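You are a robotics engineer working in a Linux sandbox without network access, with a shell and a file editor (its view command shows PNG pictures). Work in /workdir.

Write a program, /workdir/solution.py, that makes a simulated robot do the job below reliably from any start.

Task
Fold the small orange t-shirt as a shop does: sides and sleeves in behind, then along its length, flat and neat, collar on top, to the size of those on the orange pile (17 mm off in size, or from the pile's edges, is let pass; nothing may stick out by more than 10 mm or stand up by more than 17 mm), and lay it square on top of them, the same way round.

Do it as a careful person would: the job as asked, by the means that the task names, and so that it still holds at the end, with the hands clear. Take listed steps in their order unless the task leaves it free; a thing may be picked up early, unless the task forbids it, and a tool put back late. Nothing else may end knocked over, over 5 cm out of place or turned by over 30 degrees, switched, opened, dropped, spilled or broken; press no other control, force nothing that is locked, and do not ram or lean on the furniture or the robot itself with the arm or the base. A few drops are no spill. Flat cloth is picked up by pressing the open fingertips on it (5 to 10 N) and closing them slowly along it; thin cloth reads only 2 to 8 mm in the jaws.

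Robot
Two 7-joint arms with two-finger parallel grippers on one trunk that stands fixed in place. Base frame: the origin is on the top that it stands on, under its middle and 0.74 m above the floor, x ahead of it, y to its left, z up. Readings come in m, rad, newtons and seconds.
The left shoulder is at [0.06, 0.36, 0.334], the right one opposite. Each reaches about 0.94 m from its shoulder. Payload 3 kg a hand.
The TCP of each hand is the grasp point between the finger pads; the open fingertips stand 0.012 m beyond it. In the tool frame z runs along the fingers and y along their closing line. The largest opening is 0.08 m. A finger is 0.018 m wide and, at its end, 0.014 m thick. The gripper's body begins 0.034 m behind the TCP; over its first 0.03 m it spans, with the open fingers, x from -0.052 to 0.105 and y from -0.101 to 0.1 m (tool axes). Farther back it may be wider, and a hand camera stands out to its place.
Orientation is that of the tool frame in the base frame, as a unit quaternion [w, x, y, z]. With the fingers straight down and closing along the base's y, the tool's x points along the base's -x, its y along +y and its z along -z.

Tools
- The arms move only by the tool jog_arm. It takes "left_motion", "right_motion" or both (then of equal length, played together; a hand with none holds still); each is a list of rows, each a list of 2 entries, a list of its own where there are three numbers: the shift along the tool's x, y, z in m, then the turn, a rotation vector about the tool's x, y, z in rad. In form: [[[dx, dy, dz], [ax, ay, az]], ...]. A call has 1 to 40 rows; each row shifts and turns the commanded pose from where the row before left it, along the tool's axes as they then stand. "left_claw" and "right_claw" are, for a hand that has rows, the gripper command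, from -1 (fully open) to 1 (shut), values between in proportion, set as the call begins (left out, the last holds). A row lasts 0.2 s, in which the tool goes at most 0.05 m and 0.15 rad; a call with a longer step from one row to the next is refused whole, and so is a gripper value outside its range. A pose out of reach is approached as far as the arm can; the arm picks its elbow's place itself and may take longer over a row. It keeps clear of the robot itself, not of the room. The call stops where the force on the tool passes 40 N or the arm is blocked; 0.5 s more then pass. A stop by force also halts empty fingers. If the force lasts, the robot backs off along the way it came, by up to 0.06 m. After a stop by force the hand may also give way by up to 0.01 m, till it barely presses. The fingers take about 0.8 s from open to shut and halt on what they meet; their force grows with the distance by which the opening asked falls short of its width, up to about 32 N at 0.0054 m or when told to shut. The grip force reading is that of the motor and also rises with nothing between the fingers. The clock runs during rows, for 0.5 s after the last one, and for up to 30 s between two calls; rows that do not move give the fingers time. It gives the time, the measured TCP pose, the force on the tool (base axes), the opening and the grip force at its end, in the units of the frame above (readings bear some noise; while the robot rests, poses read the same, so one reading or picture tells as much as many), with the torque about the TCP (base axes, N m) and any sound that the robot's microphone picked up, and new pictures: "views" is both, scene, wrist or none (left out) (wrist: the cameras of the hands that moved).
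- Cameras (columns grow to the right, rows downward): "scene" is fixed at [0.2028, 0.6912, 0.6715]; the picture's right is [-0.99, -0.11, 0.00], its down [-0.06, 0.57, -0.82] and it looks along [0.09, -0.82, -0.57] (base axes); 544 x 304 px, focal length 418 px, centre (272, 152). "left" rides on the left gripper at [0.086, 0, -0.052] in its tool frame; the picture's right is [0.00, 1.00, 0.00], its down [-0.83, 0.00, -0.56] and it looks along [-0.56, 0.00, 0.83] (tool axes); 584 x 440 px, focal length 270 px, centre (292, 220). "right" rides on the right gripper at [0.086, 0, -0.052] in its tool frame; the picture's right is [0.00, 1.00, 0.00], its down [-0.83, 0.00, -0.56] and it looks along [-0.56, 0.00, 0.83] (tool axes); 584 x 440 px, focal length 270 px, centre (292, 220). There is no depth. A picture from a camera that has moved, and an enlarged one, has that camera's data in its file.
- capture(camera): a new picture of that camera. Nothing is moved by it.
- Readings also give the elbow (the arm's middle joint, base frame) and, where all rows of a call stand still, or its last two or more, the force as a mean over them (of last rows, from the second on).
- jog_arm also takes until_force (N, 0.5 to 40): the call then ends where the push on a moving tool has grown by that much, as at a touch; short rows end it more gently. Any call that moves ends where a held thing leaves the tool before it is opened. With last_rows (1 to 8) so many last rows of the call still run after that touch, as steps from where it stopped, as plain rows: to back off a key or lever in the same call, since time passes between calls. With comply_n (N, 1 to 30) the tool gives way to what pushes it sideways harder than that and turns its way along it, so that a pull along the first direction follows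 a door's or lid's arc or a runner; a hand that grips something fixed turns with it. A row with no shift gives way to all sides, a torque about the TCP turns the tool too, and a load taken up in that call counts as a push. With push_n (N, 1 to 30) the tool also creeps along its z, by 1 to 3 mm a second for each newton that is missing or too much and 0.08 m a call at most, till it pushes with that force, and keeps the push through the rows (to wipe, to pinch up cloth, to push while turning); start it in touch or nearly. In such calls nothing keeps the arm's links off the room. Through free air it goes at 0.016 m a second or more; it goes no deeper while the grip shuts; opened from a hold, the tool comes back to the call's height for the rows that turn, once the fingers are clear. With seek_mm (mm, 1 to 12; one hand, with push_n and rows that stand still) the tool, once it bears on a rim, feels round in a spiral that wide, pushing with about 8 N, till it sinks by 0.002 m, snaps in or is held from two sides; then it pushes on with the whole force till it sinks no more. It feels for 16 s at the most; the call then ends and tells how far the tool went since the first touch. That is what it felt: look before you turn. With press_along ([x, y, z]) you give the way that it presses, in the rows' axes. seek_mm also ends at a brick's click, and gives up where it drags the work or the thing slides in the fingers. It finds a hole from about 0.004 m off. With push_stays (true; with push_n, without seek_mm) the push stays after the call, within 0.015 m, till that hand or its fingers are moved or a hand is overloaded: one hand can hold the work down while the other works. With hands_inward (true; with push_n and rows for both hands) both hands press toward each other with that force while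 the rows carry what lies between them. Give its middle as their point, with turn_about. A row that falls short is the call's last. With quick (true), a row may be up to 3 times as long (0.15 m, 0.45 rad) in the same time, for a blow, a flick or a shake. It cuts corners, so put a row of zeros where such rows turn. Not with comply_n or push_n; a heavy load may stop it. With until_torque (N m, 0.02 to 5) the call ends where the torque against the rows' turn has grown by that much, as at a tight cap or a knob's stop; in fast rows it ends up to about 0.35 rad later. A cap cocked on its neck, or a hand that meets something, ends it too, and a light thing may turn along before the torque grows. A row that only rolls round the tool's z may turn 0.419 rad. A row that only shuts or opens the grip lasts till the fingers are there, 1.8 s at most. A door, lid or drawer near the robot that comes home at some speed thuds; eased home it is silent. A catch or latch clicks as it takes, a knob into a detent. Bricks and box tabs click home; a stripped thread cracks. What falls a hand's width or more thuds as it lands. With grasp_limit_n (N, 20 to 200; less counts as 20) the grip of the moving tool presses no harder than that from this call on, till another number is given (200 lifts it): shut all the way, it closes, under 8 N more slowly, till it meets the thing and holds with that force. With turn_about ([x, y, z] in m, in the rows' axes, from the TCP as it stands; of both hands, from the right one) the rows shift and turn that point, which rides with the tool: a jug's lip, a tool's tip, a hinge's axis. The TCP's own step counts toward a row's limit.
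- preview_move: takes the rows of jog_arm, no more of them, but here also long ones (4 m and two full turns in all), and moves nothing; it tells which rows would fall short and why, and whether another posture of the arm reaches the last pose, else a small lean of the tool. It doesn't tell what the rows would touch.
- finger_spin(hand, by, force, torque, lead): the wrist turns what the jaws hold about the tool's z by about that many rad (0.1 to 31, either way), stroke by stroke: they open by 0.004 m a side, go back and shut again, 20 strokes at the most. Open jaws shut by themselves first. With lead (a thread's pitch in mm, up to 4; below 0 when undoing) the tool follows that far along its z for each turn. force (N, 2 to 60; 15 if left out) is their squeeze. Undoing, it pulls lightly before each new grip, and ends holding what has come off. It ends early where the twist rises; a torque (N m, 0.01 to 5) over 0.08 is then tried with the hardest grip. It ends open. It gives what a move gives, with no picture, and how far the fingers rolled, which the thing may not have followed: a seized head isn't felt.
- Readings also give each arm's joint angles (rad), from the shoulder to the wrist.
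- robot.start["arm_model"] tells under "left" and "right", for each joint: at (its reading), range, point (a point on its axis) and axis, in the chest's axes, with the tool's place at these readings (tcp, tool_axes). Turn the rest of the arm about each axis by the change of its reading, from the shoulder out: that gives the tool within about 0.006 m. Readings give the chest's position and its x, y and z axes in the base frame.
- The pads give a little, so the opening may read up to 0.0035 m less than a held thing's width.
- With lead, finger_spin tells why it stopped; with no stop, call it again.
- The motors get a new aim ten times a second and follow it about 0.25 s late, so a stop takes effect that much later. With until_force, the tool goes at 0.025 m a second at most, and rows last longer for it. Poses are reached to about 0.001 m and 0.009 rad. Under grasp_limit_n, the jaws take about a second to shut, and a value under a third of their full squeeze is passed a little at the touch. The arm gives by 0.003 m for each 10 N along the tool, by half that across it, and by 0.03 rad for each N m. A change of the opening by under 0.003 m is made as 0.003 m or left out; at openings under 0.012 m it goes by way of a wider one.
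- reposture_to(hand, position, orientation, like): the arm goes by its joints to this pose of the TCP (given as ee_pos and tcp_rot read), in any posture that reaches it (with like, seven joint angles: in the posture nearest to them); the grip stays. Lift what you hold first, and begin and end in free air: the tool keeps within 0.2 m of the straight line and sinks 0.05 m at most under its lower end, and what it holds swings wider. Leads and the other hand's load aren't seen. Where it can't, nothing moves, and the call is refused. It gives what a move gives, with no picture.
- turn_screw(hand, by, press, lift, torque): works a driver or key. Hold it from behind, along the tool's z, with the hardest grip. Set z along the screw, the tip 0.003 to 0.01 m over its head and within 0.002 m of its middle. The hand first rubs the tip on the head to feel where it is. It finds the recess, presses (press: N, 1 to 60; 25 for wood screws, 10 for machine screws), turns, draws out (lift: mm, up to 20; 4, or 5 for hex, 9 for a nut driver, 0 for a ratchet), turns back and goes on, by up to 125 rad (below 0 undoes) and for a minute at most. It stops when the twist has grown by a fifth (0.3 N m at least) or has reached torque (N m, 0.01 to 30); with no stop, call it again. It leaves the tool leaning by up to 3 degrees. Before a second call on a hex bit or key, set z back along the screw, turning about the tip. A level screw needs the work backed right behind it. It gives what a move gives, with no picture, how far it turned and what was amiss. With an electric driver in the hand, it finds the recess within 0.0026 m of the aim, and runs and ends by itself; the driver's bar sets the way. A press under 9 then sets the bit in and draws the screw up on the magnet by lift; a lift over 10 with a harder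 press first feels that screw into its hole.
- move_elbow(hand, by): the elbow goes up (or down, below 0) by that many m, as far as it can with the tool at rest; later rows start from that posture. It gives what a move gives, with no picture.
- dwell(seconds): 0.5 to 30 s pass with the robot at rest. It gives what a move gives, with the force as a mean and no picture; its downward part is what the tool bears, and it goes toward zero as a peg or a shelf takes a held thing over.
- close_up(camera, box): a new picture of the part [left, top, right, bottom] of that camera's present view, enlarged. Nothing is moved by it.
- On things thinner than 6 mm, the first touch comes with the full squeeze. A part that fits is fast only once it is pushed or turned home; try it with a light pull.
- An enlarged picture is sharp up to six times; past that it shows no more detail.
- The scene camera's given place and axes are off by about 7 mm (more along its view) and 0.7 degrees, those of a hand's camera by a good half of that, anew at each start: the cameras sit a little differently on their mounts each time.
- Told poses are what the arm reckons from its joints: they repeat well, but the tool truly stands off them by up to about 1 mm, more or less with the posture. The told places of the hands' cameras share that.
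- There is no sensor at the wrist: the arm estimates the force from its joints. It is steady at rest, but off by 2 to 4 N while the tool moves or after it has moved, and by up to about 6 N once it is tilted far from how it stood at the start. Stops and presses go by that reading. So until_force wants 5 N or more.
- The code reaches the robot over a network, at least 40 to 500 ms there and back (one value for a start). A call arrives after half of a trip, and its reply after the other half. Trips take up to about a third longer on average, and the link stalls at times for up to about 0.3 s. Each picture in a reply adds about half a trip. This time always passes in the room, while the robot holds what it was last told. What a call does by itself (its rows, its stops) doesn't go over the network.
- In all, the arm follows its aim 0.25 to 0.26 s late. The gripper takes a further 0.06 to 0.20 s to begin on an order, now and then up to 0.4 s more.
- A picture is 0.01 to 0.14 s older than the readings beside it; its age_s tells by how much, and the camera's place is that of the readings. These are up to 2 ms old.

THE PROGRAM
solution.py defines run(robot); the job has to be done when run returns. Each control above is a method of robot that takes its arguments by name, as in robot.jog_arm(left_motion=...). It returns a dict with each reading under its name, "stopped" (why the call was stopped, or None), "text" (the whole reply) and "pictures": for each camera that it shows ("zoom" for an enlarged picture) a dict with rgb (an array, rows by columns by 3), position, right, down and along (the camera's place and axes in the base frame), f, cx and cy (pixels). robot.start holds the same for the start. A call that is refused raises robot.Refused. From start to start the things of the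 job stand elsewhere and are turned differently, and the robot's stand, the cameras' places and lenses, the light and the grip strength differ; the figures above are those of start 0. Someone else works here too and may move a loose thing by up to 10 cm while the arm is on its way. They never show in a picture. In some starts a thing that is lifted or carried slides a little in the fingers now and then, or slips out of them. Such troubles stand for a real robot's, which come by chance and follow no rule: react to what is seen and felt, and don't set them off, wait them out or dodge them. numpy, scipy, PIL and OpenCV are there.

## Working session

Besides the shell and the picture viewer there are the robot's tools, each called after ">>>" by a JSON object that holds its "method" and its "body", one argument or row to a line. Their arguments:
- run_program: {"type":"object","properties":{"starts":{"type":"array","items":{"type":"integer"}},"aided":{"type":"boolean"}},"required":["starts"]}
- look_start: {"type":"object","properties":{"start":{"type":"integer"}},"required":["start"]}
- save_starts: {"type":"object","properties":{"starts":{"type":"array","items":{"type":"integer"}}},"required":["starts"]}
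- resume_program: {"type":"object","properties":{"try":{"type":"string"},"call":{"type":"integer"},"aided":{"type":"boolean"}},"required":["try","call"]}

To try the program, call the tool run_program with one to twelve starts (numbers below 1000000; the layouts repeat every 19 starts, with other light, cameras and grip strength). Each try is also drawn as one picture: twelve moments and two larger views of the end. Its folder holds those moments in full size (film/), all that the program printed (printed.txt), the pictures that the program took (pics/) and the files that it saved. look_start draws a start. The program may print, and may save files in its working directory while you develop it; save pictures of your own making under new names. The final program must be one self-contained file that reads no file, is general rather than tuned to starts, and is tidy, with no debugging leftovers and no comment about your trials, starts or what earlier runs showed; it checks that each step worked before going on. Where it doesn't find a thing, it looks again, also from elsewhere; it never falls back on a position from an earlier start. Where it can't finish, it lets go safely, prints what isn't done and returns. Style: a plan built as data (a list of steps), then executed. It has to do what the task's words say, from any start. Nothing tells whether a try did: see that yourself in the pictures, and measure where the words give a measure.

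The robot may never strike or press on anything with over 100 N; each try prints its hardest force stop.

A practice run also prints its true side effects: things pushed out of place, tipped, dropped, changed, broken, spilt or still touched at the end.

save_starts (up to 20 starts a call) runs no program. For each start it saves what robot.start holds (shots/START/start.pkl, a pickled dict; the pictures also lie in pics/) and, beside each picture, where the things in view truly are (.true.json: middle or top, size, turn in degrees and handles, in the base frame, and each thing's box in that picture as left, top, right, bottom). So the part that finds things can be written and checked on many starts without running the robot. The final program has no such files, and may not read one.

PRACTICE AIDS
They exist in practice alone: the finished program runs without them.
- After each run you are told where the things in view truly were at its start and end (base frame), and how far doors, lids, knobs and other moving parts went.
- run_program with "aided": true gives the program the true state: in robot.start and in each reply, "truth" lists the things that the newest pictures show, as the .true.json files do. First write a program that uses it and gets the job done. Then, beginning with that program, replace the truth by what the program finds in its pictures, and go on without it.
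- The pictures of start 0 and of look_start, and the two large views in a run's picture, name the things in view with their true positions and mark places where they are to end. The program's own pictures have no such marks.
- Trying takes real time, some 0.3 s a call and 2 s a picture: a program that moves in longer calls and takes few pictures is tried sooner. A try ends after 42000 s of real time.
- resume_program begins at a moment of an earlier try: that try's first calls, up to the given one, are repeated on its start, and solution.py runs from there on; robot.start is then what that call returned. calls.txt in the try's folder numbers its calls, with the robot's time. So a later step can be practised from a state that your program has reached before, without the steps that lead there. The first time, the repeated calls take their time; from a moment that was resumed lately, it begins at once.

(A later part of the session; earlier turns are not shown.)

```bash
cd /workdir; cat src/c_job.py
```

```text
# ---------------------------------------------------------------- the job

HALF_BODY = 0.15             # the flat shirt, from its middle to a side seam
HALF_SPAN = 0.25             # ... and to the tip of a sleeve
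SLEEVE_ALONG = 0.30          # from the hem to the tip of a sleeve
BITE = 0.027                 # of cloth from an edge that a pinch takes in
FOLD_ROUND = 0.008           # by which a side fold bulges beyond its line
BOARD_HALF = 0.115           # of the board under the pile, across

PARKED = {LEFT: (point(0.62, 0.08, 0.32), facing(-30)),
          RIGHT: (point(0.03, -0.60, 0.30), facing(-20))}

Step = namedtuple("Step", "name action again_from")


class Job:
    """What is known of the table, and where the work is to be done on it."""

    def __init__(self, robot):
        self.rig = Rig(robot, table_angle=45.0)
        self.table_edge = None       # y of the open edge
        self.site = None             # hem's middle of the flat shirt, toward the collar
        self.strip_site = None       # the same once both sides are folded
        self.pile = None
        self.pushed = 0.0            # how far the board is from its own place
        self.flat = None             # the shirt as last seen flat
        self.side_span = 0.285       # between the hands that hold one side
        self.packet = None           # fold's middle of the folded shirt, toward the collar

    def park(self, *hands):
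        for hand in hands:
            if np.linalg.norm(self.rig.position(hand) - PARKED[hand][0]) > 0.01:
                self.rig.travel(hand, *PARKED[hand])

    def on_table(self, place, margin=0.04):
        return point(place[0], max(place[1], self.table_edge + margin), place[2])

    def see_shirt(self, hand, centre, half, height, yaw, slant=0.0, z=0.006):
        """Look for the shirt at a place; where it isn't seen, once more from higher up."""
        try:
            return find_shirt(self.rig.look(hand, centre, half, height, yaw, slant), self.pile, centre, z)
        except Setback:
            return find_shirt(self.rig.look(hand, centre, 0.45, 0.5, yaw, slant), self.pile, centre, z)

    def see_pile(self):
        """Find the pile anew from straight above it, widening the view if it has gone."""
        for half, height in ((0.2, 0.34), (0.4, 0.5), (0.2, 0.34)):
            frame = self.pile.frame
            found = find_pile(self.rig.look(LEFT, frame.origin, half, height, frame.angle - 90))
            if found is not None:
                self.pile = found
                if span(found.frame.origin - frame.origin) < 0.04:
                    return found
        raise Setback("the pile is not in view")


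def survey(job):
    """Find the mat, the table's edge and the pile, and choose where to fold."""
    rig = job.rig
    rig.shift({hand: [0 * UP] for hand in HANDS}, opening=0.08)
    job.park(RIGHT)
    for centre in (point(0.40, -0.18), point(0.55, -0.12), point(0.45, -0.28)):
        picture = rig.look(LEFT, centre, 0.6, 0.55, -90)
        job.pile = find_pile(picture)
        if job.pile is not None:
            break
    else:
        raise Setback("the pile is not in view")
    angle, job.table_edge = find_mat(picture)
    if abs(angle) > 2:
        rig.axes = turn(UP, angle) @ rig.axes
        raise Setback("the table stands turned")
    sleeve = Frame(point(0.09, max(job.table_edge + 0.03, -0.36)), 163)
    job.site = Frame(sleeve.at(-SLEEVE_ALONG, HALF_SPAN), 163)
    middle = max(job.table_edge + 0.11, -0.29)
    job.strip_site = Frame(point(0.565 + 0.5 * middle, middle), 180)
    job.park(LEFT)


def pick_up(job):
    """Pinch the point that sticks out most and lift the shirt clear of the table."""
    rig = job.rig
    shirt = job.see_shirt(RIGHT, point(0.27, -0.2), 0.45, 0.52, 0)
    x, y = shirt.points.T
    allowed = ((y > job.table_edge + 0.02) & (np.hypot(x, y) > 0.17)
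               & (np.linalg.norm(shirt.points - rig.shoulder(RIGHT)[:2], axis=1) > 0.29)
               & (np.linalg.norm(shirt.points - job.pile.frame.origin[:2], axis=1) > 0.22))
    if not allowed.any():
        raise Setback("the shirt lies out of reach")
    outward = shirt.points[allowed] - shirt.middle[:2]
    tip, way = shirt.tip(heading(bearing(outward[np.argmax(np.hypot(*outward.T))])), allowed)
    rig.pinch({RIGHT: (tip - 0.008 * way + 0.003 * UP, facing(closing_yaw(way, 30)))})
    hanging = facing(closing_yaw(heading(35), yaw_of(rig.rotation(RIGHT))))
    rig.move({RIGHT: [(level(tip, 0.1), None), (level(shirt.middle, 0.35), None),
                      (point(0.12, -0.24, 0.54), hanging)]})


def push_board(job, distance):
    """Slide the board with the pile away from the robot, or toward it, by its edge."""
    rig, start = job.rig, job.pile.frame
    way = np.sign(distance) * start.across
    hand = leaning(facing(start.angle + 90), -way, 8)
    begin = start.origin - (BOARD_HALF + 0.04) * way + 0.0155 * UP
    end = begin + (0.031 + abs(distance)) * way
    rig.travel(LEFT, begin + 0.14 * UP, hand)
    rig.move({LEFT: [(begin + 0.06 * UP, hand)]})
    if rig.move({LEFT: [(begin, None)]}, step=0.005, until_force=12):
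        rig.shift({LEFT: [0.12 * UP]})
        raise Setback("the fingers met something beside the board")
    rig.move({LEFT: [(end, None)]}, step=0.012)
    rig.shift({LEFT: [-0.02 * way, -0.03 * way + 0.15 * UP]})
    job.pile = job.pile._replace(frame=Frame(start.origin + abs(distance) * way, start.angle))
    job.pushed += (job.see_pile().frame.origin - start.origin) @ start.across


def room_lacking(job):
    """How far the board must slide for the hands to clear the pile at the hem."""
    frame = job.pile.frame
    nearest = min(frame.at(end * job.pile.length / 2, -job.pile.width / 2)[0] for end in (-1, 1))
    return (job.strip_site.origin[0] + 0.11 - nearest) / frame.across[0]


def make_room(job):
    if room_lacking(job) > 0:
        job.see_pile()
        if room_lacking(job) > 0.005:
            push_board(job, room_lacking(job) + 0.005)
        if room_lacking(job) > 0.015:
            raise Setback("the pile is still in the way")
    job.park(LEFT)


def drag_out(job, hand, start, end):
    """Lower the hanging shirt on a shallow path, so that its lowest corner trails behind."""
    rotation = facing(closing_yaw(end - start, yaw_of(job.rig.rotation(hand))))
    job.rig.move({hand: [(start, rotation)]}, rest=1)
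    job.rig.move({hand: [(level(start + part * (end - start), start[2] + part ** 1.5 * (end - start)[2]), rotation)
                         for part in (0.25, 0.5, 0.75, 1.0)]}, step=0.04)


def draw_out_right(job):
    end = job.on_table(point(0.09, -0.36, 0.08))
    drag_out(job, RIGHT, point(0.45, -0.07, 0.53), end)
    job.rig.move({RIGHT: [(level(end, 0.04), None)]})
    job.rig.release({RIGHT: 0.01 * heading(215)}, opening=0.04)
    job.park(RIGHT)


def take_tip(job, hand, guess, toward, yaw, check=None):
    """Pinch the outermost point of the cloth toward a bearing, looking anew after a miss."""
    for tries_left in (2, 1, 0):
        shirt = job.see_shirt(hand, guess, 0.2, 0.3, yaw, slant=18)
        tip, way = shirt.tip(heading(toward))
        if tip[1] < job.table_edge + 0.012:
            raise Setback("the corner hangs over the table's edge")
        if check is not None:
            check(tip)
        way = heading(toward + np.clip(wrap(bearing(way) - toward), -35, 35))
        try:
            return job.rig.pinch({hand: (tip - 0.007 * way, facing(closing_yaw(way, yaw)))})
        except Setback:
            if not tries_left:
                raise
            job.rig.shift({hand: [0.1 * UP]}, opening=0.08)
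            guess = tip


def take_first_corner(job):
    take_tip(job, LEFT, point(0.33, -0.15), 35, -55)


def draw_out_left(job):
    here = job.rig.position(LEFT)
    start = job.on_table(point(0.12, -0.32, 0.53))
    job.rig.move({LEFT: [(level(here + 0.1 * (start - here), 0.12), None),
                         (level(here + 0.6 * (start - here), 0.42), None)]})
    drag_out(job, LEFT, start, point(0.47, -0.06, 0.2))


def take_opposite_corner(job):
    def far_enough(tip):
        if span(tip - job.rig.position(LEFT)) < 0.28:
            raise Setback("the left hand does not hold a corner")

    take_tip(job, RIGHT, point(0.2, -0.25), 215, -50, far_enough)


def lay_doubled(job):
    """Stretch the diagonal and lay the shirt down doubled, with a free sleeve trailing."""
    rig, line, way = job.rig, heading(-82), heading(8)
    left, right = rig.position(LEFT), rig.position(RIGHT)
    gap = min(np.linalg.norm(left - right), 0.37)
    start = point(0.21, -0.05, 0.38)
    turned = {LEFT: facing(-12), RIGHT: facing(8)}
    midway = point(0.36, -0.05, 0.36)
    rig.move({LEFT: [(level(left, 0.26), None), (midway, facing(-30)), (start, turned[LEFT])],
              RIGHT: [(level(left, 0.2) + gap * heading(bearing(right - left)), None),
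                      (midway + gap * heading(-115), facing(-20)), (start + gap * line, turned[RIGHT])]})
    rig.move({RIGHT: [(start + 0.45 * line, None)]}, step=0.005, until_force=6)
    gap = span(rig.position(RIGHT) - rig.position(LEFT)) - 0.015
    path = [level(start + ahead * way, z) for ahead, z in ((0.0, 0.33), (0.06, 0.29), (0.17, 0.2))]
    rig.move({LEFT: [(place, turned[LEFT]) for place in path + [point(0.47, -0.06, 0.12)]],
              RIGHT: [(place + gap * line, turned[RIGHT]) for place in path]
              + [(point(0.46, -0.44, 0.12), turned[RIGHT])]}, step=0.035)
    rig.move({RIGHT: [(job.on_table(point(0.44, -0.42, 0.045)), None)]}, step=0.035)
    rig.release({RIGHT: 0.005 * line}, opening=0.04)


def take_other_sleeve(job):
    def sticks_out(tip):
        if (tip - level(job.rig.position(LEFT))) @ heading(151) < 0.075:
            raise Setback("the left hand does not hold the hem")

    take_tip(job, RIGHT, point(0.25, -0.16), 151, 40, sticks_out)
    job.side_span = 0.285


def lay_flat(job):
    """Hang the shirt by one side, lay it out and fold that side over in the same sweep."""
    rig, site = job.rig, job.site
    yaw, apart = site.angle - 180, np.sqrt(job.side_span ** 2 - 0.095 ** 2)
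    hem_end, sleeve_end = (job.pile.width - 2 * FOLD_ROUND - (half - BITE) for half in (HALF_BODY, HALF_SPAN))
    sweep = [  # across and height of the hem hand, of the sleeve hand; lean of each toward the collar's line
        (-0.12, 0.42, -0.12, 0.515, 0, 0), (-0.36, 0.41, -0.36, 0.505, 0, 0), (-0.36, 0.375, -0.36, 0.47, 0, 0),
        (-0.24, 0.335, -0.235, 0.43, 0, 0), (-0.06, 0.22, -0.03, 0.315, 0, 0), (0.087, 0.10, 0.137, 0.19, 0, 0),
        (0.10, 0.05, 0.115, 0.135, 0, 0), (0.08, 0.045, 0.035, 0.11, 3, 5),
        (hem_end + 0.01, 0.033, sleeve_end + 0.03, 0.065, 6, 10), (hem_end, 0.024, sleeve_end, 0.028, 8, 15)]
    paths = {LEFT: [(site.at(0.02, row[0], row[1]), leaning(facing(yaw), -site.across, row[4])) for row in sweep],
             RIGHT: [(site.at(0.02 + apart, row[2], row[3]), leaning(facing(yaw), -site.across, row[5]))
                     for row in sweep]}
    rise = {hand: [(level(0.7 * rig.position(hand) + 0.3 * paths[hand][0][0], z), None)]
            for hand, z in ((LEFT, 0.17), (RIGHT, 0.19))}
    rig.move({hand: rise[hand] + paths[hand][:2] for hand in HANDS}, rest=1)
    rig.move({hand: paths[hand][2:] for hand in HANDS}, step=0.032)
    rig.release({hand: -0.02 * site.across for hand in HANDS})


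Flat = namedtuple("Flat", "frame hem_corner sleeve_tip fault")


def read_flat(job, shirt):
    """Measure the shirt that lies with one side folded; `fault` tells what is wrong with it."""
    site, width = job.site, job.pile.width
    hem, _ = shirt.ends(site, 0.05)
    fold = shirt.edge(site, 1, hem + 0.04, hem + 0.32)
    frame = Frame(site.at(hem, fold.offset + fold.slope * hem - width / 2),
                  site.angle - np.degrees(np.arctan(fold.slope)))
    hem, top = shirt.ends(frame, 0.06)
    frame = Frame(frame.at(hem, 0), frame.angle)
    seam = shirt.edge(frame, -1, 0.05, 0.18)
    corner = np.array(frame.local(shirt.tip(heading(frame.angle + 135))[0]))
    sleeve = np.array(frame.local(shirt.tip(heading(frame.angle + 70))[0]))
    along, across = frame.local(shirt.view.points)
    chest = (along > 0.13) & (along < 0.31) & (np.abs(across + 0.01) < 0.06)
    faults = {
        "it lies face up": (~shirt.view.orange[chest]).mean() > 0.03,
        "its length is off": not 0.365 < top - hem < 0.42,
        "the fold is crooked": fold.wobble > 0.012 or abs(seam.slope) > 0.1,
        "the fold is off its line": abs(seam.offset + 0.12 * seam.slope + HALF_BODY) > 0.022,
        "the hem's corner is tucked in": span(corner - (0.0, seam.offset)) > 0.028,
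        "the sleeve is not spread": span(sleeve - (SLEEVE_ALONG, seam.offset + 0.3 * seam.slope - 0.1)) > 0.04}
    return Flat(frame, corner, sleeve, ", ".join(fault for fault, found in faults.items() if found))


def take_free_side(job):
    """Pinch hem corner and sleeve tip of the unfolded side; lay it anew if it lies wrong."""
    rig = job.rig
    job.park(RIGHT)
    shirt = job.see_shirt(LEFT, job.site.at(0.2, -0.06), 0.3, 0.48, -90)
    flat = job.flat = read_flat(job, shirt)
    hem = flat.frame.at(flat.hem_corner[0] + 0.018, flat.hem_corner[1] + 0.007)
    sleeve = flat.frame.at(flat.sleeve_tip[0] - 0.006, flat.sleeve_tip[1] + 0.008)
    job.side_span = span(sleeve - hem)
    if not 0.24 < job.side_span < 0.34 or min(hem[1], sleeve[1]) < job.table_edge + 0.008:
        raise Setback("the shirt has not opened out")
    rotation = facing(flat.frame.angle - 180)
    rig.travel(LEFT, level(hem, 0.12), rotation)
    rig.travel(RIGHT, level(sleeve, 0.12), rotation)
    rig.pinch({LEFT: (hem, rotation), RIGHT: (sleeve, rotation)})
    if flat.fault:
        print("Laying the shirt anew:", flat.fault)
        return lay_flat
    return None


def fold_second_side(job):
    """Draw the shirt to the table's edge by the held side, then fold that side over."""
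    rig, site, half = job.rig, job.strip_site, job.pile.width / 2
    upright, paths = facing(site.angle - 180), {}
    for hand, lean, height in ((LEFT, 15, 0.024), (RIGHT, 30, 0.03)):
        along, across = job.flat.frame.local(rig.position(hand))
        line = half - FOLD_ROUND
        radius = -across - (BITE - 0.007) - line
        paths[hand] = [(level(rig.position(hand), 0.025), None), (site.at(along, -line - radius, 0.025), upright)]
        for part in np.linspace(0, 1, 7)[1:]:
            z = 0.02 + 0.8 * radius * np.sin(np.pi * part) + (height - 0.02) * part
            paths[hand].append((site.at(along, -line - radius * np.cos(np.pi * part), z),
                                leaning(upright, site.across, lean * part)))
    rig.move(paths, step=0.028)
    rig.release({hand: 0.022 * site.across for hand in HANDS})


def read_strip(shirt, guess, length):
    """Frame (at the end nearer the pile), length and width of the shirt with both sides in."""
    begin, _ = shirt.ends(guess, 0.04)
    left, right = (shirt.edge(guess, side, begin + 0.03, begin + length - 0.05) for side in (-1, 1))
    slope, offset = (left.slope + right.slope) / 2, (left.offset + right.offset) / 2
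    frame = Frame(guess.at(begin, offset + slope * begin), guess.angle - np.degrees(np.arctan(slope)))
    begin, end = shirt.ends(frame, 0.06)
    width = right.offset - left.offset + (right.slope - left.slope) * length / 2
    return Frame(frame.at(begin, 0), frame.angle), end - begin, width


def fold_hem_up(job):
    """With both hands, fold the hem over toward the collar to the length of the pile."""
    rig = job.rig
    job.park(RIGHT)
    shirt = job.see_shirt(LEFT, job.strip_site.at(0.2, 0), 0.26, 0.42, -90, z=0.01)
    frame, length, width = read_strip(shirt, job.strip_site, 0.39)
    if abs(width - job.pile.width) > 0.03:
        raise Setback(f"the sides are folded to a width of {width:.3f} m")
    hands = {LEFT: (0.057, facing(frame.angle - 270, 13)), RIGHT: (-0.057, facing(frame.angle - 90, 25))}
    for hand, (across, rotation) in hands.items():
        rig.travel(hand, frame.at(0.008, 2 * across, 0.13), rotation)
    rig.pinch({hand: (frame.at(0.008, across, 0.003), rotation) for hand, (across, rotation) in hands.items()},
              opening=0.046)
    radius = length - job.pile.length - 0.018
    rig.move({hand: [(frame.at(0.008 + radius * (1 - np.cos(np.pi * part)), across,
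                               0.016 + 0.75 * radius * np.sin(np.pi * part) + 0.028 * part), rotation)
                     for part in np.linspace(0, 1, 9)[1:]]
              for hand, (across, rotation) in hands.items()}, step=0.032)
    rig.release({hand: 0.015 * frame.along for hand in HANDS})
    rig.shift({LEFT: [-0.12 * frame.along], RIGHT: [-0.06 * frame.along - 0.1 * frame.across]})
    job.packet = Frame(frame.at(length - job.pile.length, 0), frame.angle)
    job.park(RIGHT)


def return_board(job):
    for _ in range(3):
        job.see_pile()
        if abs(job.pushed) < 0.02:
            return
        push_board(job, -job.pushed)
    if abs(job.pushed) > 0.04:
        raise Setback("the board is not back in its place")


def lay_on_pile(job):
    """Lift the folded shirt by its fold, so that it turns over, and lay it on the pile."""
    rig, pile = job.rig, job.pile
    shirt = job.see_shirt(LEFT, job.packet.at(0.11, 0), 0.19, 0.32, -90, z=0.018)
    frame, length, width = read_strip(shirt, job.packet, job.pile.length)
    print(f"The folded shirt measures {length:.3f} by {width:.3f} m.")
    rotation = facing(frame.angle - 270)
    rig.travel(LEFT, frame.at(0.01, 0, 0.13), rotation)
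    rig.pinch({LEFT: (frame.at(0.01, 0, 0.006), rotation)}, opening=0.056)
    over = facing(pile.frame.angle - 90)
    collar = pile.length / 2
    rig.move({LEFT: [(frame.at(0.04, 0, 0.1), None), (frame.at(0.16, 0, 0.24), None),
                     (frame.at(0.16, 0, 0.33), None), (pile.frame.at(collar + 0.02, 0, 0.33), over)]},
             step=0.035, rest=2)
    sweep = [(collar + 0.02, 0.27), (collar - 0.03, 0.24), (collar - 0.11, 0.18), (collar - 0.17, 0.125),
             (0.02 - collar, 0.08)]
    rig.move({LEFT: [(pile.frame.at(along, 0, z), over) for along, z in sweep]}, step=0.022)
    rig.release({LEFT: -0.02 * pile.frame.along}, opening=0.05)


def check_pile(job):
    frame = job.pile.frame
    job.rig.look(LEFT, frame.origin, 0.2, 0.36, frame.angle - 90)
    job.park(LEFT)


PLAN = [
    Step("find the mat and the pile", survey, survey),
    Step("pick the shirt up", pick_up, pick_up),
    Step("slide the pile out of the way", make_room, pick_up),
    Step("draw the shirt out with the right hand", draw_out_right, pick_up),
    Step("take its trailing corner", take_first_corner, pick_up),
    Step("draw it out with the left hand", draw_out_left, pick_up),
    Step("take the opposite corner", take_opposite_corner, pick_up),
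    Step("lay it down doubled", lay_doubled, pick_up),
    Step("take the other sleeve", take_other_sleeve, pick_up),
    Step("lay it flat and fold one side in", lay_flat, pick_up),
    Step("take the other side", take_free_side, pick_up),
    Step("fold the other side in", fold_second_side, pick_up),
    Step("fold it along its length", fold_hem_up, pick_up),
    Step("slide the pile back", return_board, return_board),
    Step("lay the shirt on the pile", lay_on_pile, pick_up),
    Step("check that it lies square", check_pile, check_pile),
]
MOST_REPEATS = 8


def let_go(job):
    """Put down whatever is held in the middle of the table and take the hands away."""
    rig = job.rig
    spots = {LEFT: point(0.38, -0.14, 0.06), RIGHT: point(0.17, -0.22, 0.06)}
    for _ in range(3):
        try:
            free = [hand for hand in HANDS if hand not in rig.holding]
            for hand in free:
                rig.shift({hand: [0 * UP, max(0.2 - rig.position(hand)[2], 0) * UP]}, opening=0.08)
            job.park(*free)
            if rig.holding:
                rig.move({hand: [(level(spots[hand], max(rig.position(hand)[2], 0.2)), None), (spots[hand], None)]
                          for hand in rig.holding})
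                rig.release({hand: 0 * UP for hand in rig.holding}, opening=0.05)
            return job.park(*HANDS)
        except Setback as setback:
            print("While letting go:", setback)


def run(robot):
    job = Job(robot)
    actions = [step.action for step in PLAN]
    index, repeats = 0, 0
    while index < len(PLAN):
        step = PLAN[index]
        try:
            back_to = step.action(job)
        except Setback as setback:
            print(f"Could not {step.name}: {setback}.")
            let_go(job)
            back_to = step.again_from
        repeats += back_to is not None
        if repeats > MOST_REPEATS:
            let_go(job)
            print("Not done:", "; ".join(left.name for left in PLAN[index:]))
            return
        index = index + 1 if back_to is None else actions.index(back_to)
    print("The shirt is folded and lies on the pile.")
```

```bash
cd /workdir; cat src/z_hook.py src/x1.py; cat dev/res.py; cat dev/mock.py; cat dev/lg.sh; cat dev/v2.py
```

```text
# ================================================================ DEVELOPMENT HOOK
import pickle, time, traceback, builtins
np.set_printoptions(precision=3, suppress=True, linewidth=200)
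DBG = dict(n=0, calls=0, step='', t0=time.time())
def log(*a):
    with open('log.txt', 'a') as f: builtins.print(*a, file=f)
def print(*a): log('PRINT', *a)
def _truth(rig):
    t = rig.now.get('truth') or []
    return t['things'] if isinstance(t, dict) else t
def _shirt(rig):
    for x in _truth(rig):
        if x['name'].startswith('small'):
            return 'open %.2f top %.3f corners %s' % (x['lies_open'], x['top_z'], str(np.array(x['own_corners'] + [x['neck']]) @ rig.axes).replace('\n', ''))
_call = Rig.call
def call(self, tool, **a):
    r = _call(self, tool, **a); DBG['calls'] += 1
    notes = [l for l in r['text'].split('\n') if 'out of reach' in l or 'stopped' in l]
    if notes: log('   note', DBG['calls'], tool, notes)
    if tool == 'jog_arm' and ('push_n' in a and any(k.endswith('claw') for k in a) or 'until_force' in a):
        log('   touch', DBG['calls'], *[(h[0], self.position(h), self.now[h + '_grip_width'], self.now[h + '_wrist_force']) for h in HANDS if h + '_motion' in a], 'gap %.3f' % span(self.position(LEFT) - self.position(RIGHT)))
    if tool == 'close_up':
        DBG['n'] += 1; name = '%02d_%s' % (DBG['n'], DBG['step'])
        pickle.dump(dict(pic=r['pictures']['zoom'], truth=r.get('truth'), axes=self.axes, hands={h: self.position(h) for h in HANDS}), open(name + '.pkl', 'wb'))
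        log('   pic', name, _shirt(self))
    return r
Rig.call = call
_pinch = Rig.pinch
def pinch(self, grips, **k):
    log('   pinch', {h[0]: (p, round(wrap(yaw_of(R)))) for h, (p, R) in grips.items()}); return _pinch(self, grips, **k)
Rig.pinch = pinch
_read_flat = read_flat
def read_flat(job, shirt):
    f = _read_flat(job, shirt); log('   flat', f.frame.origin, round(f.frame.angle, 1), f.hem_corner, f.sleeve_tip, f.fault); return f
_read_strip = read_strip
def read_strip(*a):
    f = _read_strip(*a); log('   strip', f[0].origin, round(f[0].angle, 1), np.array(f[1:])); return f
def _state(job):
    def enc(v):
        if isinstance(v, Frame): return ('Frame', v.origin.tolist(), v.angle)
        if isinstance(v, tuple) and hasattr(v, '_fields'): return (type(v).__name__,) + tuple(enc(x) for x in v)
        return v.tolist() if isinstance(v, (np.ndarray, np.generic)) else v
    return {**{k: enc(v) for k, v in vars(job).items() if k != 'rig'}, 'holding': sorted(job.rig.holding)}
def _wrap(fn):
    def go(job):
        DBG['step'] = fn.__name__; rig = job.rig
        if RESUME and not DBG.get('resumed'):
            if fn.__name__ != RESUME[1]: return None
            DBG['resumed'] = True; DBG['calls'] = RESUME[0]
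            def dec(v):
                if isinstance(v, tuple) and v[0] == 'Frame': return Frame(v[1], v[2])
                if isinstance(v, tuple): return globals()[v[0]](*map(dec, v[1:]))
                return np.array(v) if isinstance(v, list) else v
            st = dict(RESUME[2]); rig.holding = set(st.pop('holding'))
            for k, v in st.items(): setattr(job, k, dec(v))
        log('STEP', fn.__name__, 'call', DBG['calls'], 't=%.0f' % rig.now['time_s'], 'real %.0f' % (time.time() - DBG['t0']), *[(h[0], rig.now[h + '_grip_width']) for h in sorted(rig.holding)])
        with open('states.txt', 'a') as f: builtins.print(DBG['calls'], fn.__name__, _state(job), file=f)
        if fn.__name__ in STOP_AT or time.time() - DBG['t0'] > REAL_LIMIT: raise StopIteration
        return fn(job)
    go.__name__ = fn.__name__
    return go
STOP_AT, REAL_LIMIT, RESUME = (), 1e9, None
_W = {s.action: _wrap(s.action) for s in PLAN}
for _f, _g in _W.items(): globals()[_f.__name__] = _g
PLAN = [Step(s.name, _W[s.action], _W[s.again_from]) for s in PLAN]
_run = run
def run(robot):
    if RESUME: robot.start['arm_model'] = AM
    try: _run(robot)
    except StopIteration: log('STOPPED')
    except Exception: log(traceback.format_exc()); raise
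    log('END real %.0f' % (time.time() - DBG['t0']))

# ---- experiment: transfer by the collar end with both hands
def snap(job, name, cam='scene', box=None):
    DBG['n'] += 1; rig = job.rig
    r = _call(rig, 'capture', camera=cam) if box is None else _call(rig, 'close_up', camera=cam, box=box); DBG['calls'] += 1
    pickle.dump(dict(pic=next(iter(r['pictures'].values())), truth=r.get('truth'), axes=rig.axes), open('%02d_%s.pkl' % (DBG['n'], name), 'wb')); log('   snap', name, _shirt(rig))
def side_view(job, name, centre, yaw, hand=RIGHT, dist=0.27, z=0.1):
    R = facing(yaw, 50); cam = level(centre, z) - dist * heading(yaw)
    try: job.rig.travel(hand, cam - R @ Rig.CAMERA, R); snap(job, name, hand, [120, 60, 464, 320])
    except Setback as e: log('   side view failed', e)
_rf = read_flat
def read_flat(job, shirt): return _rf(job, shirt)._replace(fault='')

def fold_hem_up(job):
    rig = job.rig
    job.park(RIGHT)
    shirt = job.see_shirt(LEFT, job.strip_site.at(0.2, 0), 0.26, 0.42, -90, z=0.01)
    frame, length, width = read_strip(shirt, job.strip_site, 0.39)
    hands = {LEFT: (0.066, 10), RIGHT: (-0.066, 18)}
    def grips(frame, along, z):
        return {hand: (frame.at(along, across, z), facing(frame.angle + 90 * np.sign(across), lean)) for hand, (across, lean) in hands.items()}
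    for hand, (place, rotation) in grips(frame, 0.006, 0.13).items():
        rig.travel(hand, place + 0.05 * np.sign(hands[hand][0]) * frame.across, rotation)
    rig.pinch(grips(frame, 0.004, 0.003), opening=0.04)
    collar = frame.at(length, 0)
    new = Frame(point(0, 0), frame.angle + 14)
    new = Frame(collar - (length + 0.085) * new.along + 0.02 * new.across, new.angle)
    log('   new', new.origin, new.angle)
    poses = [grips(frame, 0.004, 0.04), grips(new, 0.042, 0.095)]
    fold = length - 0.233
    end = 2 * fold - 0.04
    radius = fold - 0.024
    for part in np.linspace(0, 1, 9)[2:]:
        poses.append(grips(new, fold - radius * np.cos(np.pi * part) + (end - fold - radius) * part, 0.016 + 0.78 * radius * np.sin(np.pi * part) + 0.026 * part))
    rig.move({hand: [pose[hand] for pose in poses] for hand in HANDS}, step=0.03)
    snap(job, 'folded', 'right')
    rig.release({hand: 0.012 * new.along for hand in HANDS})
    rig.shift({LEFT: [-0.12 * new.along], RIGHT: [-0.06 * new.along - 0.1 * new.across]})
    job.packet = Frame(new.at(fold, 0), new.angle)
    side_view(job, 'side', job.packet.at(0.11, 0), job.packet.angle - 90)
    job.park(RIGHT)

MODE = 'collar'
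def lay_on_pile(job):
    rig, pile = job.rig, job.pile
    shirt = job.see_shirt(LEFT, job.packet.at(0.11, 0), 0.19, 0.32, -90, z=0.015)
    frame, length, width = read_strip(shirt, job.packet, job.pile.length)
    half = 0.076
    hands = {LEFT: -1, RIGHT: 1}
    def grips(frame, along, z, flip=1, leans=(10, 10)):
        return {hand: (frame.at(along, flip * side * half, z), facing(frame.angle + 90 * side * flip, lean)) for (hand, side), lean in zip(hands.items(), leans)}
    def go(poses, **k): rig.move({hand: [pose[hand] for pose in poses] for hand in HANDS}, **k)
    at = length - 0.03 if MODE == 'collar' else 0.008
    up = grips(frame, at, 0.14)
    rig.travel(LEFT, up[LEFT][0] - 0.03 * frame.across + 0.08 * frame.along * -1, up[LEFT][1])
    rig.travel(RIGHT, up[RIGHT][0] + 0.03 * frame.along, up[RIGHT][1])
    rig.pinch(grips(frame, at, 0.004), opening=0.056)
    snap(job, 'pinched', 'right')
    P = pile.frame; end = pile.length / 2
    if MODE == 'collar':
        go([grips(frame, at - 0.02, 0.08), grips(frame, at - 0.08, 0.17), grips(frame, at - 0.15, 0.23), grips(frame, at - 0.18, 0.29)], step=0.03)
        snap(job, 'lifted')
        mid = Frame((frame.at(at - 0.18, 0) + P.at(-end, 0)) / 2, (frame.angle + P.angle + 180) / 2)
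        go([grips(mid, 0, 0.3), grips(P, -end, 0.29, -1, (10, 15))], step=0.03, rest=2)
        snap(job, 'above')
        go([grips(P, along, z, -1, (10, 15)) for along, z in ((-end, 0.255), (0.04 - end, 0.235), (0.1 - end, 0.2), (0.15 - end, 0.15), (end - 0.05, 0.11), (end - 0.042, 0.085))], step=0.02)
        snap(job, 'laid'); snap(job, 'laid', 'right')
        rig.release({hand: 0.02 * P.along for hand in HANDS}, opening=0.034)
    else:
        go([grips(frame, 0.03, 0.08), grips(frame, 0.08, 0.18), grips(frame, 0.1, 0.25), grips(frame, 0.05, 0.31)], step=0.03)
        snap(job, 'lifted')
        mid = Frame((frame.at(0.05, 0) + P.at(end, 0)) / 2, (frame.angle + P.angle + 180) / 2)
        go([grips(mid, 0, 0.32), grips(P, end, 0.31, -1, (10, 15))], step=0.03, rest=2)
        snap(job, 'above')
        go([grips(P, along, z, -1, (10, 15)) for along, z in ((end, 0.28), (end - 0.04, 0.25), (end - 0.1, 0.205), (end - 0.16, 0.15), (0.035 - end, 0.11), (0.028 - end, 0.085))], step=0.02)
        snap(job, 'laid'); snap(job, 'laid', 'right')
        rig.release({hand: -0.02 * P.along for hand in HANDS}, opening=0.04)
    rig.shift({RIGHT: [point(-0.15, -0.1, 0.0)]})

def check_pile(job):
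    frame = job.pile.frame
    job.park(RIGHT)
    job.rig.look(LEFT, frame.origin, 0.2, 0.36, frame.angle - 90)
    job.park(LEFT)
    side_view(job, 'side', frame.origin, frame.angle - 90, z=0.12)
def let_go(job): raise StopIteration
PLAN = [Step(s.name, _wrap(globals()[s.action.__name__]), s.again_from) if s.action.__name__ in ('fold_hem_up', 'lay_on_pile', 'check_pile') else s for s in PLAN]
"usage: res.py run_dir call [stop_step ...]  -> dev build that resumes at that call"
import sys,os,subprocess
d,call=sys.argv[1],sys.argv[2]
line=[l for l in open(f'/workdir/runs/{d}/states.txt') if l.split()[0]==call.split(':')[0] and (':' not in call or l.split()[1]==call.split(':')[1])][-1]
n,step,state=line.strip().split(' ',2)
state=state.replace('np.float64','float').replace('np.float32','float')
open('/tmp/res_tail.py','w').write('\n'+open('/workdir/dev/am.py').read()+f'\nRESUME=({n},{step!r},{state})\nSTOP_AT={tuple(sys.argv[3:])!r}\n')
subprocess.run(['/workdir/src/mk.sh','z_hook.py',*os.environ.get('X','').split(),'/tmp/res_tail.py']); print(n,step)
import sys,os,pickle,numpy as np,cv2
from scipy.spatial.transform import Rotation as Rot
G={}; exec(open('/workdir/solution.py').read(),G); globals().update({k:G[k] for k in 'Arm point heading turn UP Frame level HANDS'.split()})
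sys.path.insert(0,'/workdir/dev'); from tab import TAB
os.makedirs('/tmp/mock',exist_ok=True); os.chdir('/tmp/mock')
AX=turn(UP,45)
MAT={0:(-0.044,-0.311),1:(-0.005,-0.305),2:(0.099,-0.416),3:(0.106,-0.464),5:(0.109,-0.455),7:(0.055,-0.302),9:(0.058,-0.404),15:(0.107,-0.306),17:(0,-0.417),18:(-0.092,-0.36),11:(0.115,-0.356)}
def segd(a,b,c,d):
    u=np.linspace(0,1,12)[:,None]; return np.linalg.norm((a+u*(b-a))[:,None]-(c+u*(d-c))[None],axis=-1).min()
class Robot:
    class Refused(Exception): pass
    def __init__(s,k):
        s.start=pickle.load(open(f'/workdir/shots/{k}/start.pkl','rb')); s.k=k; s.t=0
        s.arm={h:Arm(s.start['arm_model'][h],np.array(s.start['chest position'])) for h in HANDS}
        s.q={h:np.array(s.start[h+'_joint angles']) for h in HANDS}; s.w={h:0.08 for h in HANDS}; s.pile=Frame(AX.T@level(TAB[k][1]),TAB[k][2]+45); s.worst={}
    def reply(s,stopped=None):
        r=dict(stopped=stopped,text='',time_s=s.t)
        for h in HANDS:
            p,R,_,_=s.arm[h].forward(s.q[h]); r.update({h+'_ee_pos':p,h+'_tcp_rot':np.roll(Rot.from_matrix(R).as_quat(),1),h+'_grip_width':s.w[h],h+'_wrist_force':[0,0,0]})
        return r
    def check(s):
        L={}; m={}
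        for h in HANDS:
            p,R,P,_=s.arm[h].forward(s.q[h]); L[h]=[P[0],P[3],P[4],P[6],p-0.05*R[:,2]]
            m[h[0]+'lim']=np.minimum(s.q[h]-s.arm[h].low,s.arm[h].high-s.q[h]).min()
            m[h[0]+'pole']=min(segd(a,b,point(0,0,0),point(0,0,0.9)) for a,b in zip(L[h],L[h][1:]))-0.1
        m['arms']=min(segd(a,b,c,d) for a,b in zip(L['left'],L['left'][1:]) for c,d in zip(L['right'],L['right'][1:]))-0.14
        for k,v in m.items():
            if v<0.02:
                key=(G['DBG']['step'],k)
                if v<s.worst.get(key,(9,))[0]:
                    h='left' if k[0]=='l' else 'right'; s.worst[key]=(round(float(v),3),G['DBG']['calls'],(AX.T@s.arm[h].forward(s.q[h])[0]).round(2).tolist(),s.q[h].round(2).tolist())
    def jog_arm(s,**a):
        hs=[h for h in HANDS if h+'_motion' in a]; cmd={h:s.arm[h].forward(s.q[h])[:2] for h in hs}; p0=AX.T@s.arm['left'].forward(s.q['left'])[0]
        assert len({len(a[h+'_motion']) for h in hs})==1 and len(a[hs[0]+'_motion'])<=40
        for i in range(len(a[hs[0]+'_motion'])):
            for h in hs:
                d,r=a[h+'_motion'][i]; assert np.linalg.norm(d)<=0.05 and np.linalg.norm(r)<=0.15
                p,R=cmd[h]; p=p+R@d; R=R@Rot.from_rotvec(r).as_matrix(); cmd[h]=p,R
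                for j in range(4):
                    p1,R1,P,A=s.arm[h].forward(s.q[h]); J=np.vstack([np.cross(A,p1-P).T,A.T]); e=np.r_[p-p1,Rot.from_matrix(R@R1.T).as_rotvec()]
                    s.q[h]=s.q[h]+J.T@np.linalg.solve(J@J.T+1e-5*np.eye(6),e)
            s.check(); s.t+=0.2
        for h in hs:
            if h+'_claw' in a: assert -1<=a[h+'_claw']<=1; s.w[h]=max(0.003,0.04*(1-a[h+'_claw']))
        p1=AX.T@s.arm['left'].forward(s.q['left'])[0]
        if G['DBG']['step'] in('make_room','return_board') and p0[2]<0.02 and p1[2]<0.02 and np.linalg.norm(p1-p0)>0.03:
            d=level(p1-p0); s.pile=Frame(s.pile.origin+d*(1-0.031/np.linalg.norm(d)),s.pile.angle)
        s.t+=0.7; return s.reply()
    def reposture_to(s,hand,position,orientation,like=None):
        if like is None: print('  no IK',G['DBG']['step'],hand,AX.T@position); raise s.Refused('x')
        q0=s.q[hand]
        for u in np.linspace(0,1,8): s.q[hand]=q0+u*(np.array(like)-q0); s.check()
        s.t+=4; return s.reply()
    def capture(s,camera): return s.close_up('left',[0,0,584,440])
    def close_up(s,camera,box):
        p,R,_,_=s.arm[camera].forward(s.q[camera]); z=584/(box[2]-box[0])
        pic=dict(position=p+R@[0.086,0,-0.052],right=R@[0,1,0],down=R@[-0.8265,0,-0.563],along=R@[-0.563,0,0.8265],f=270*z,cx=(292-box[0])*z,cy=(220-box[1])*z,rgb=np.full((int((box[3]-box[1])*z),584,3),150,np.uint8))
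        P=G['Picture'](pic,AX)
        def poly(pts,c): cv2.fillPoly(pic['rgb'],[np.round(P.pixels(np.array(pts))).astype(np.int32)],c)
        def rect(F,a0,a1,l0,l1,z,c): poly([F.at(a0,l0,z),F.at(a0,l1,z),F.at(a1,l1,z),F.at(a1,l0,z)],c)
        mx,my=MAT[s.k]; F=Frame(point(mx,my),0); O=(215,100,45)
        rect(F,0,0.6,0.042,0.2,0,(150,120,95)); rect(F,0,0.444,-0.354,0,0,(45,60,110))
        rect(s.pile,-0.14,0.14,-0.115,0.115,0.006,(50,50,50)); rect(s.pile,-0.112,0.112,-0.093,0.093,0.046,O); rect(s.pile,-0.064,0.014,-0.05,0.05,0.046,(240,240,240))
        st=G['DBG']['step']; job=G.get('JOB')
        if st=='pick_up': F=Frame(AX.T@level(TAB[s.k][0]),200); poly([F.at(*x) for x in((0.13,0),(0,0.1),(-0.09,0),(0,-0.1))],O)
        if st=='take_first_corner': F=Frame(point(0.37,-0.12),215); poly([F.at(*x) for x in((0,0),(0.15,0.06),(0.35,0),(0.15,-0.06))],O)
        if st=='take_opposite_corner': F=Frame(point(0.19,-0.26),35); poly([F.at(*x) for x in((0,0),(0.15,0.06),(0.3,0),(0.15,-0.06))],O)
        if st=='take_other_sleeve': poly([point(0.24,-0.15),point(0.45,-0.06),point(0.45,-0.35),point(0.3,-0.33)],O)
        if st=='take_free_side': poly([job.site.at(*x) for x in((0,0.093),(0,-0.15),(0.24,-0.15),(0.225,-0.21),(0.3,-0.25),(0.36,-0.15),(0.39,-0.05),(0.39,0.05),(0.375,0.093))],O)
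        if st=='fold_hem_up': rect(job.strip_site,0,0.425,-0.092,0.092,0.01,O)
        if st=='lay_on_pile': rect(job.packet,0,0.23,-0.092,0.092,0.018,O)
        s.t+=0.5; return {**s.reply(),'pictures':{'zoom':pic}}
_i=G['Job'].__init__
def init(self,r): _i(self,r); G['JOB']=self
G['Job'].__init__=init
for k in map(int,sys.argv[1:]):
    if os.path.exists('log.txt'): os.remove('log.txt')
    r=Robot(k); G['run'](r); print(k,'t=%.0f'%r.t); [print('   ',*x) for x in r.worst.items()]; sys.stdout.flush(); os.system('grep PRINT log.txt | grep -v folded')
#!/bin/bash
for d in "$@"; do echo "#### $d"; sed -e 's/array//g; s/corners.*//; s/  */ /g; s/\[ /[/g; s/ \]/]/g; s/ real [0-9]*//' /workdir/runs/$d/log.txt | grep -v "^ pinch\|^ touch" | cut -c1-230; done
"v2.py cols px [o cx cy half z] files : raw pictures, or ortho views in the table frame (x up, y left)"
import sys,pickle,numpy as np,cv2; sys.path.insert(0,'/workdir/dev')
from vw import mont
def proj(p,P):
    d=np.asarray(P,float)-np.array(p['position']); z=np.maximum(d@np.array(p['along']),1e-3)
    return np.stack([p['cx']+p['f']*(d@np.array(p['right']))/z,p['cy']+p['f']*(d@np.array(p['down']))/z],-1)
COL=[(0,255,0),(0,255,0),(0,255,255),(0,255,255),(255,0,255)]
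def shirt(d):
    t=d.get('truth') or []
    t=t['things'] if isinstance(t,dict) else t
    t=[x for x in t if x['name'].startswith('small')]
    return np.array(t[0]['own_corners']+[t[0]['neck']]) if t else np.zeros((0,3))
def label(o,f): cv2.putText(o,f.split('runs/')[-1][:-4].replace('start','s'),(3,o.shape[0]-6),0,0.5,(255,255,0),1); return o
def raw(f):
    d=pickle.load(open(f,'rb')); p=d['pic']; o=p['rgb'].copy()
    for k,uv in enumerate(proj(p,shirt(d))): cv2.circle(o,tuple(int(x) for x in np.clip(uv,-99,999)),4,COL[k],1)
    return label(o,f)
def orth(f,cx,cy,half,z,px):
    d=pickle.load(open(f,'rb')); p=d['pic']; res=2*half/px; x1,y1=cx+half,cy+half
    X,Y=np.meshgrid(x1-res*np.arange(px),y1-res*np.arange(px),indexing='ij')
    uv=(proj(p,np.stack([X,Y,np.full_like(X,z)],-1)@d['axes'].T)-0.5).astype(np.float32)
    o=cv2.remap(p['rgb'],uv[...,0],uv[...,1],cv2.INTER_LINEAR); g=o.copy()
    st=0.05 if half<0.22 else 0.1
    for x in np.arange(-0.8,1,st):
        r=int(round((x1-x)/res)); cv2.line(g,(0,r),(2000,r),(0,255,0),1); r=int(round((y1-x)/res)); cv2.line(g,(r,0),(r,2000),(0,255,0),1)
    o=cv2.addWeighted(o,0.85,g,0.15,0)
    for x in np.arange(-0.8,1,0.1):
        cv2.putText(o,'%.1f'%x,(0,int((x1-x)/res)),0,0.35,(0,255,255)); cv2.putText(o,'%.1f'%x,(int((y1-x)/res),10),0,0.35,(0,255,255))
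    for k,q in enumerate(shirt(d)@d['axes']): cv2.circle(o,(int((y1-q[1])/res),int((x1-q[0])/res)),4,COL[k],1)
    return label(o,f)
if __name__=='__main__':
    a=sys.argv; cols,px=int(a[1]),int(a[2])
    ims=[orth(f,*map(float,a[4:8]),px) for f in a[8:]] if a[3]=='o' else [raw(f) for f in a[3:]]
    mont(ims,cols,px)
```

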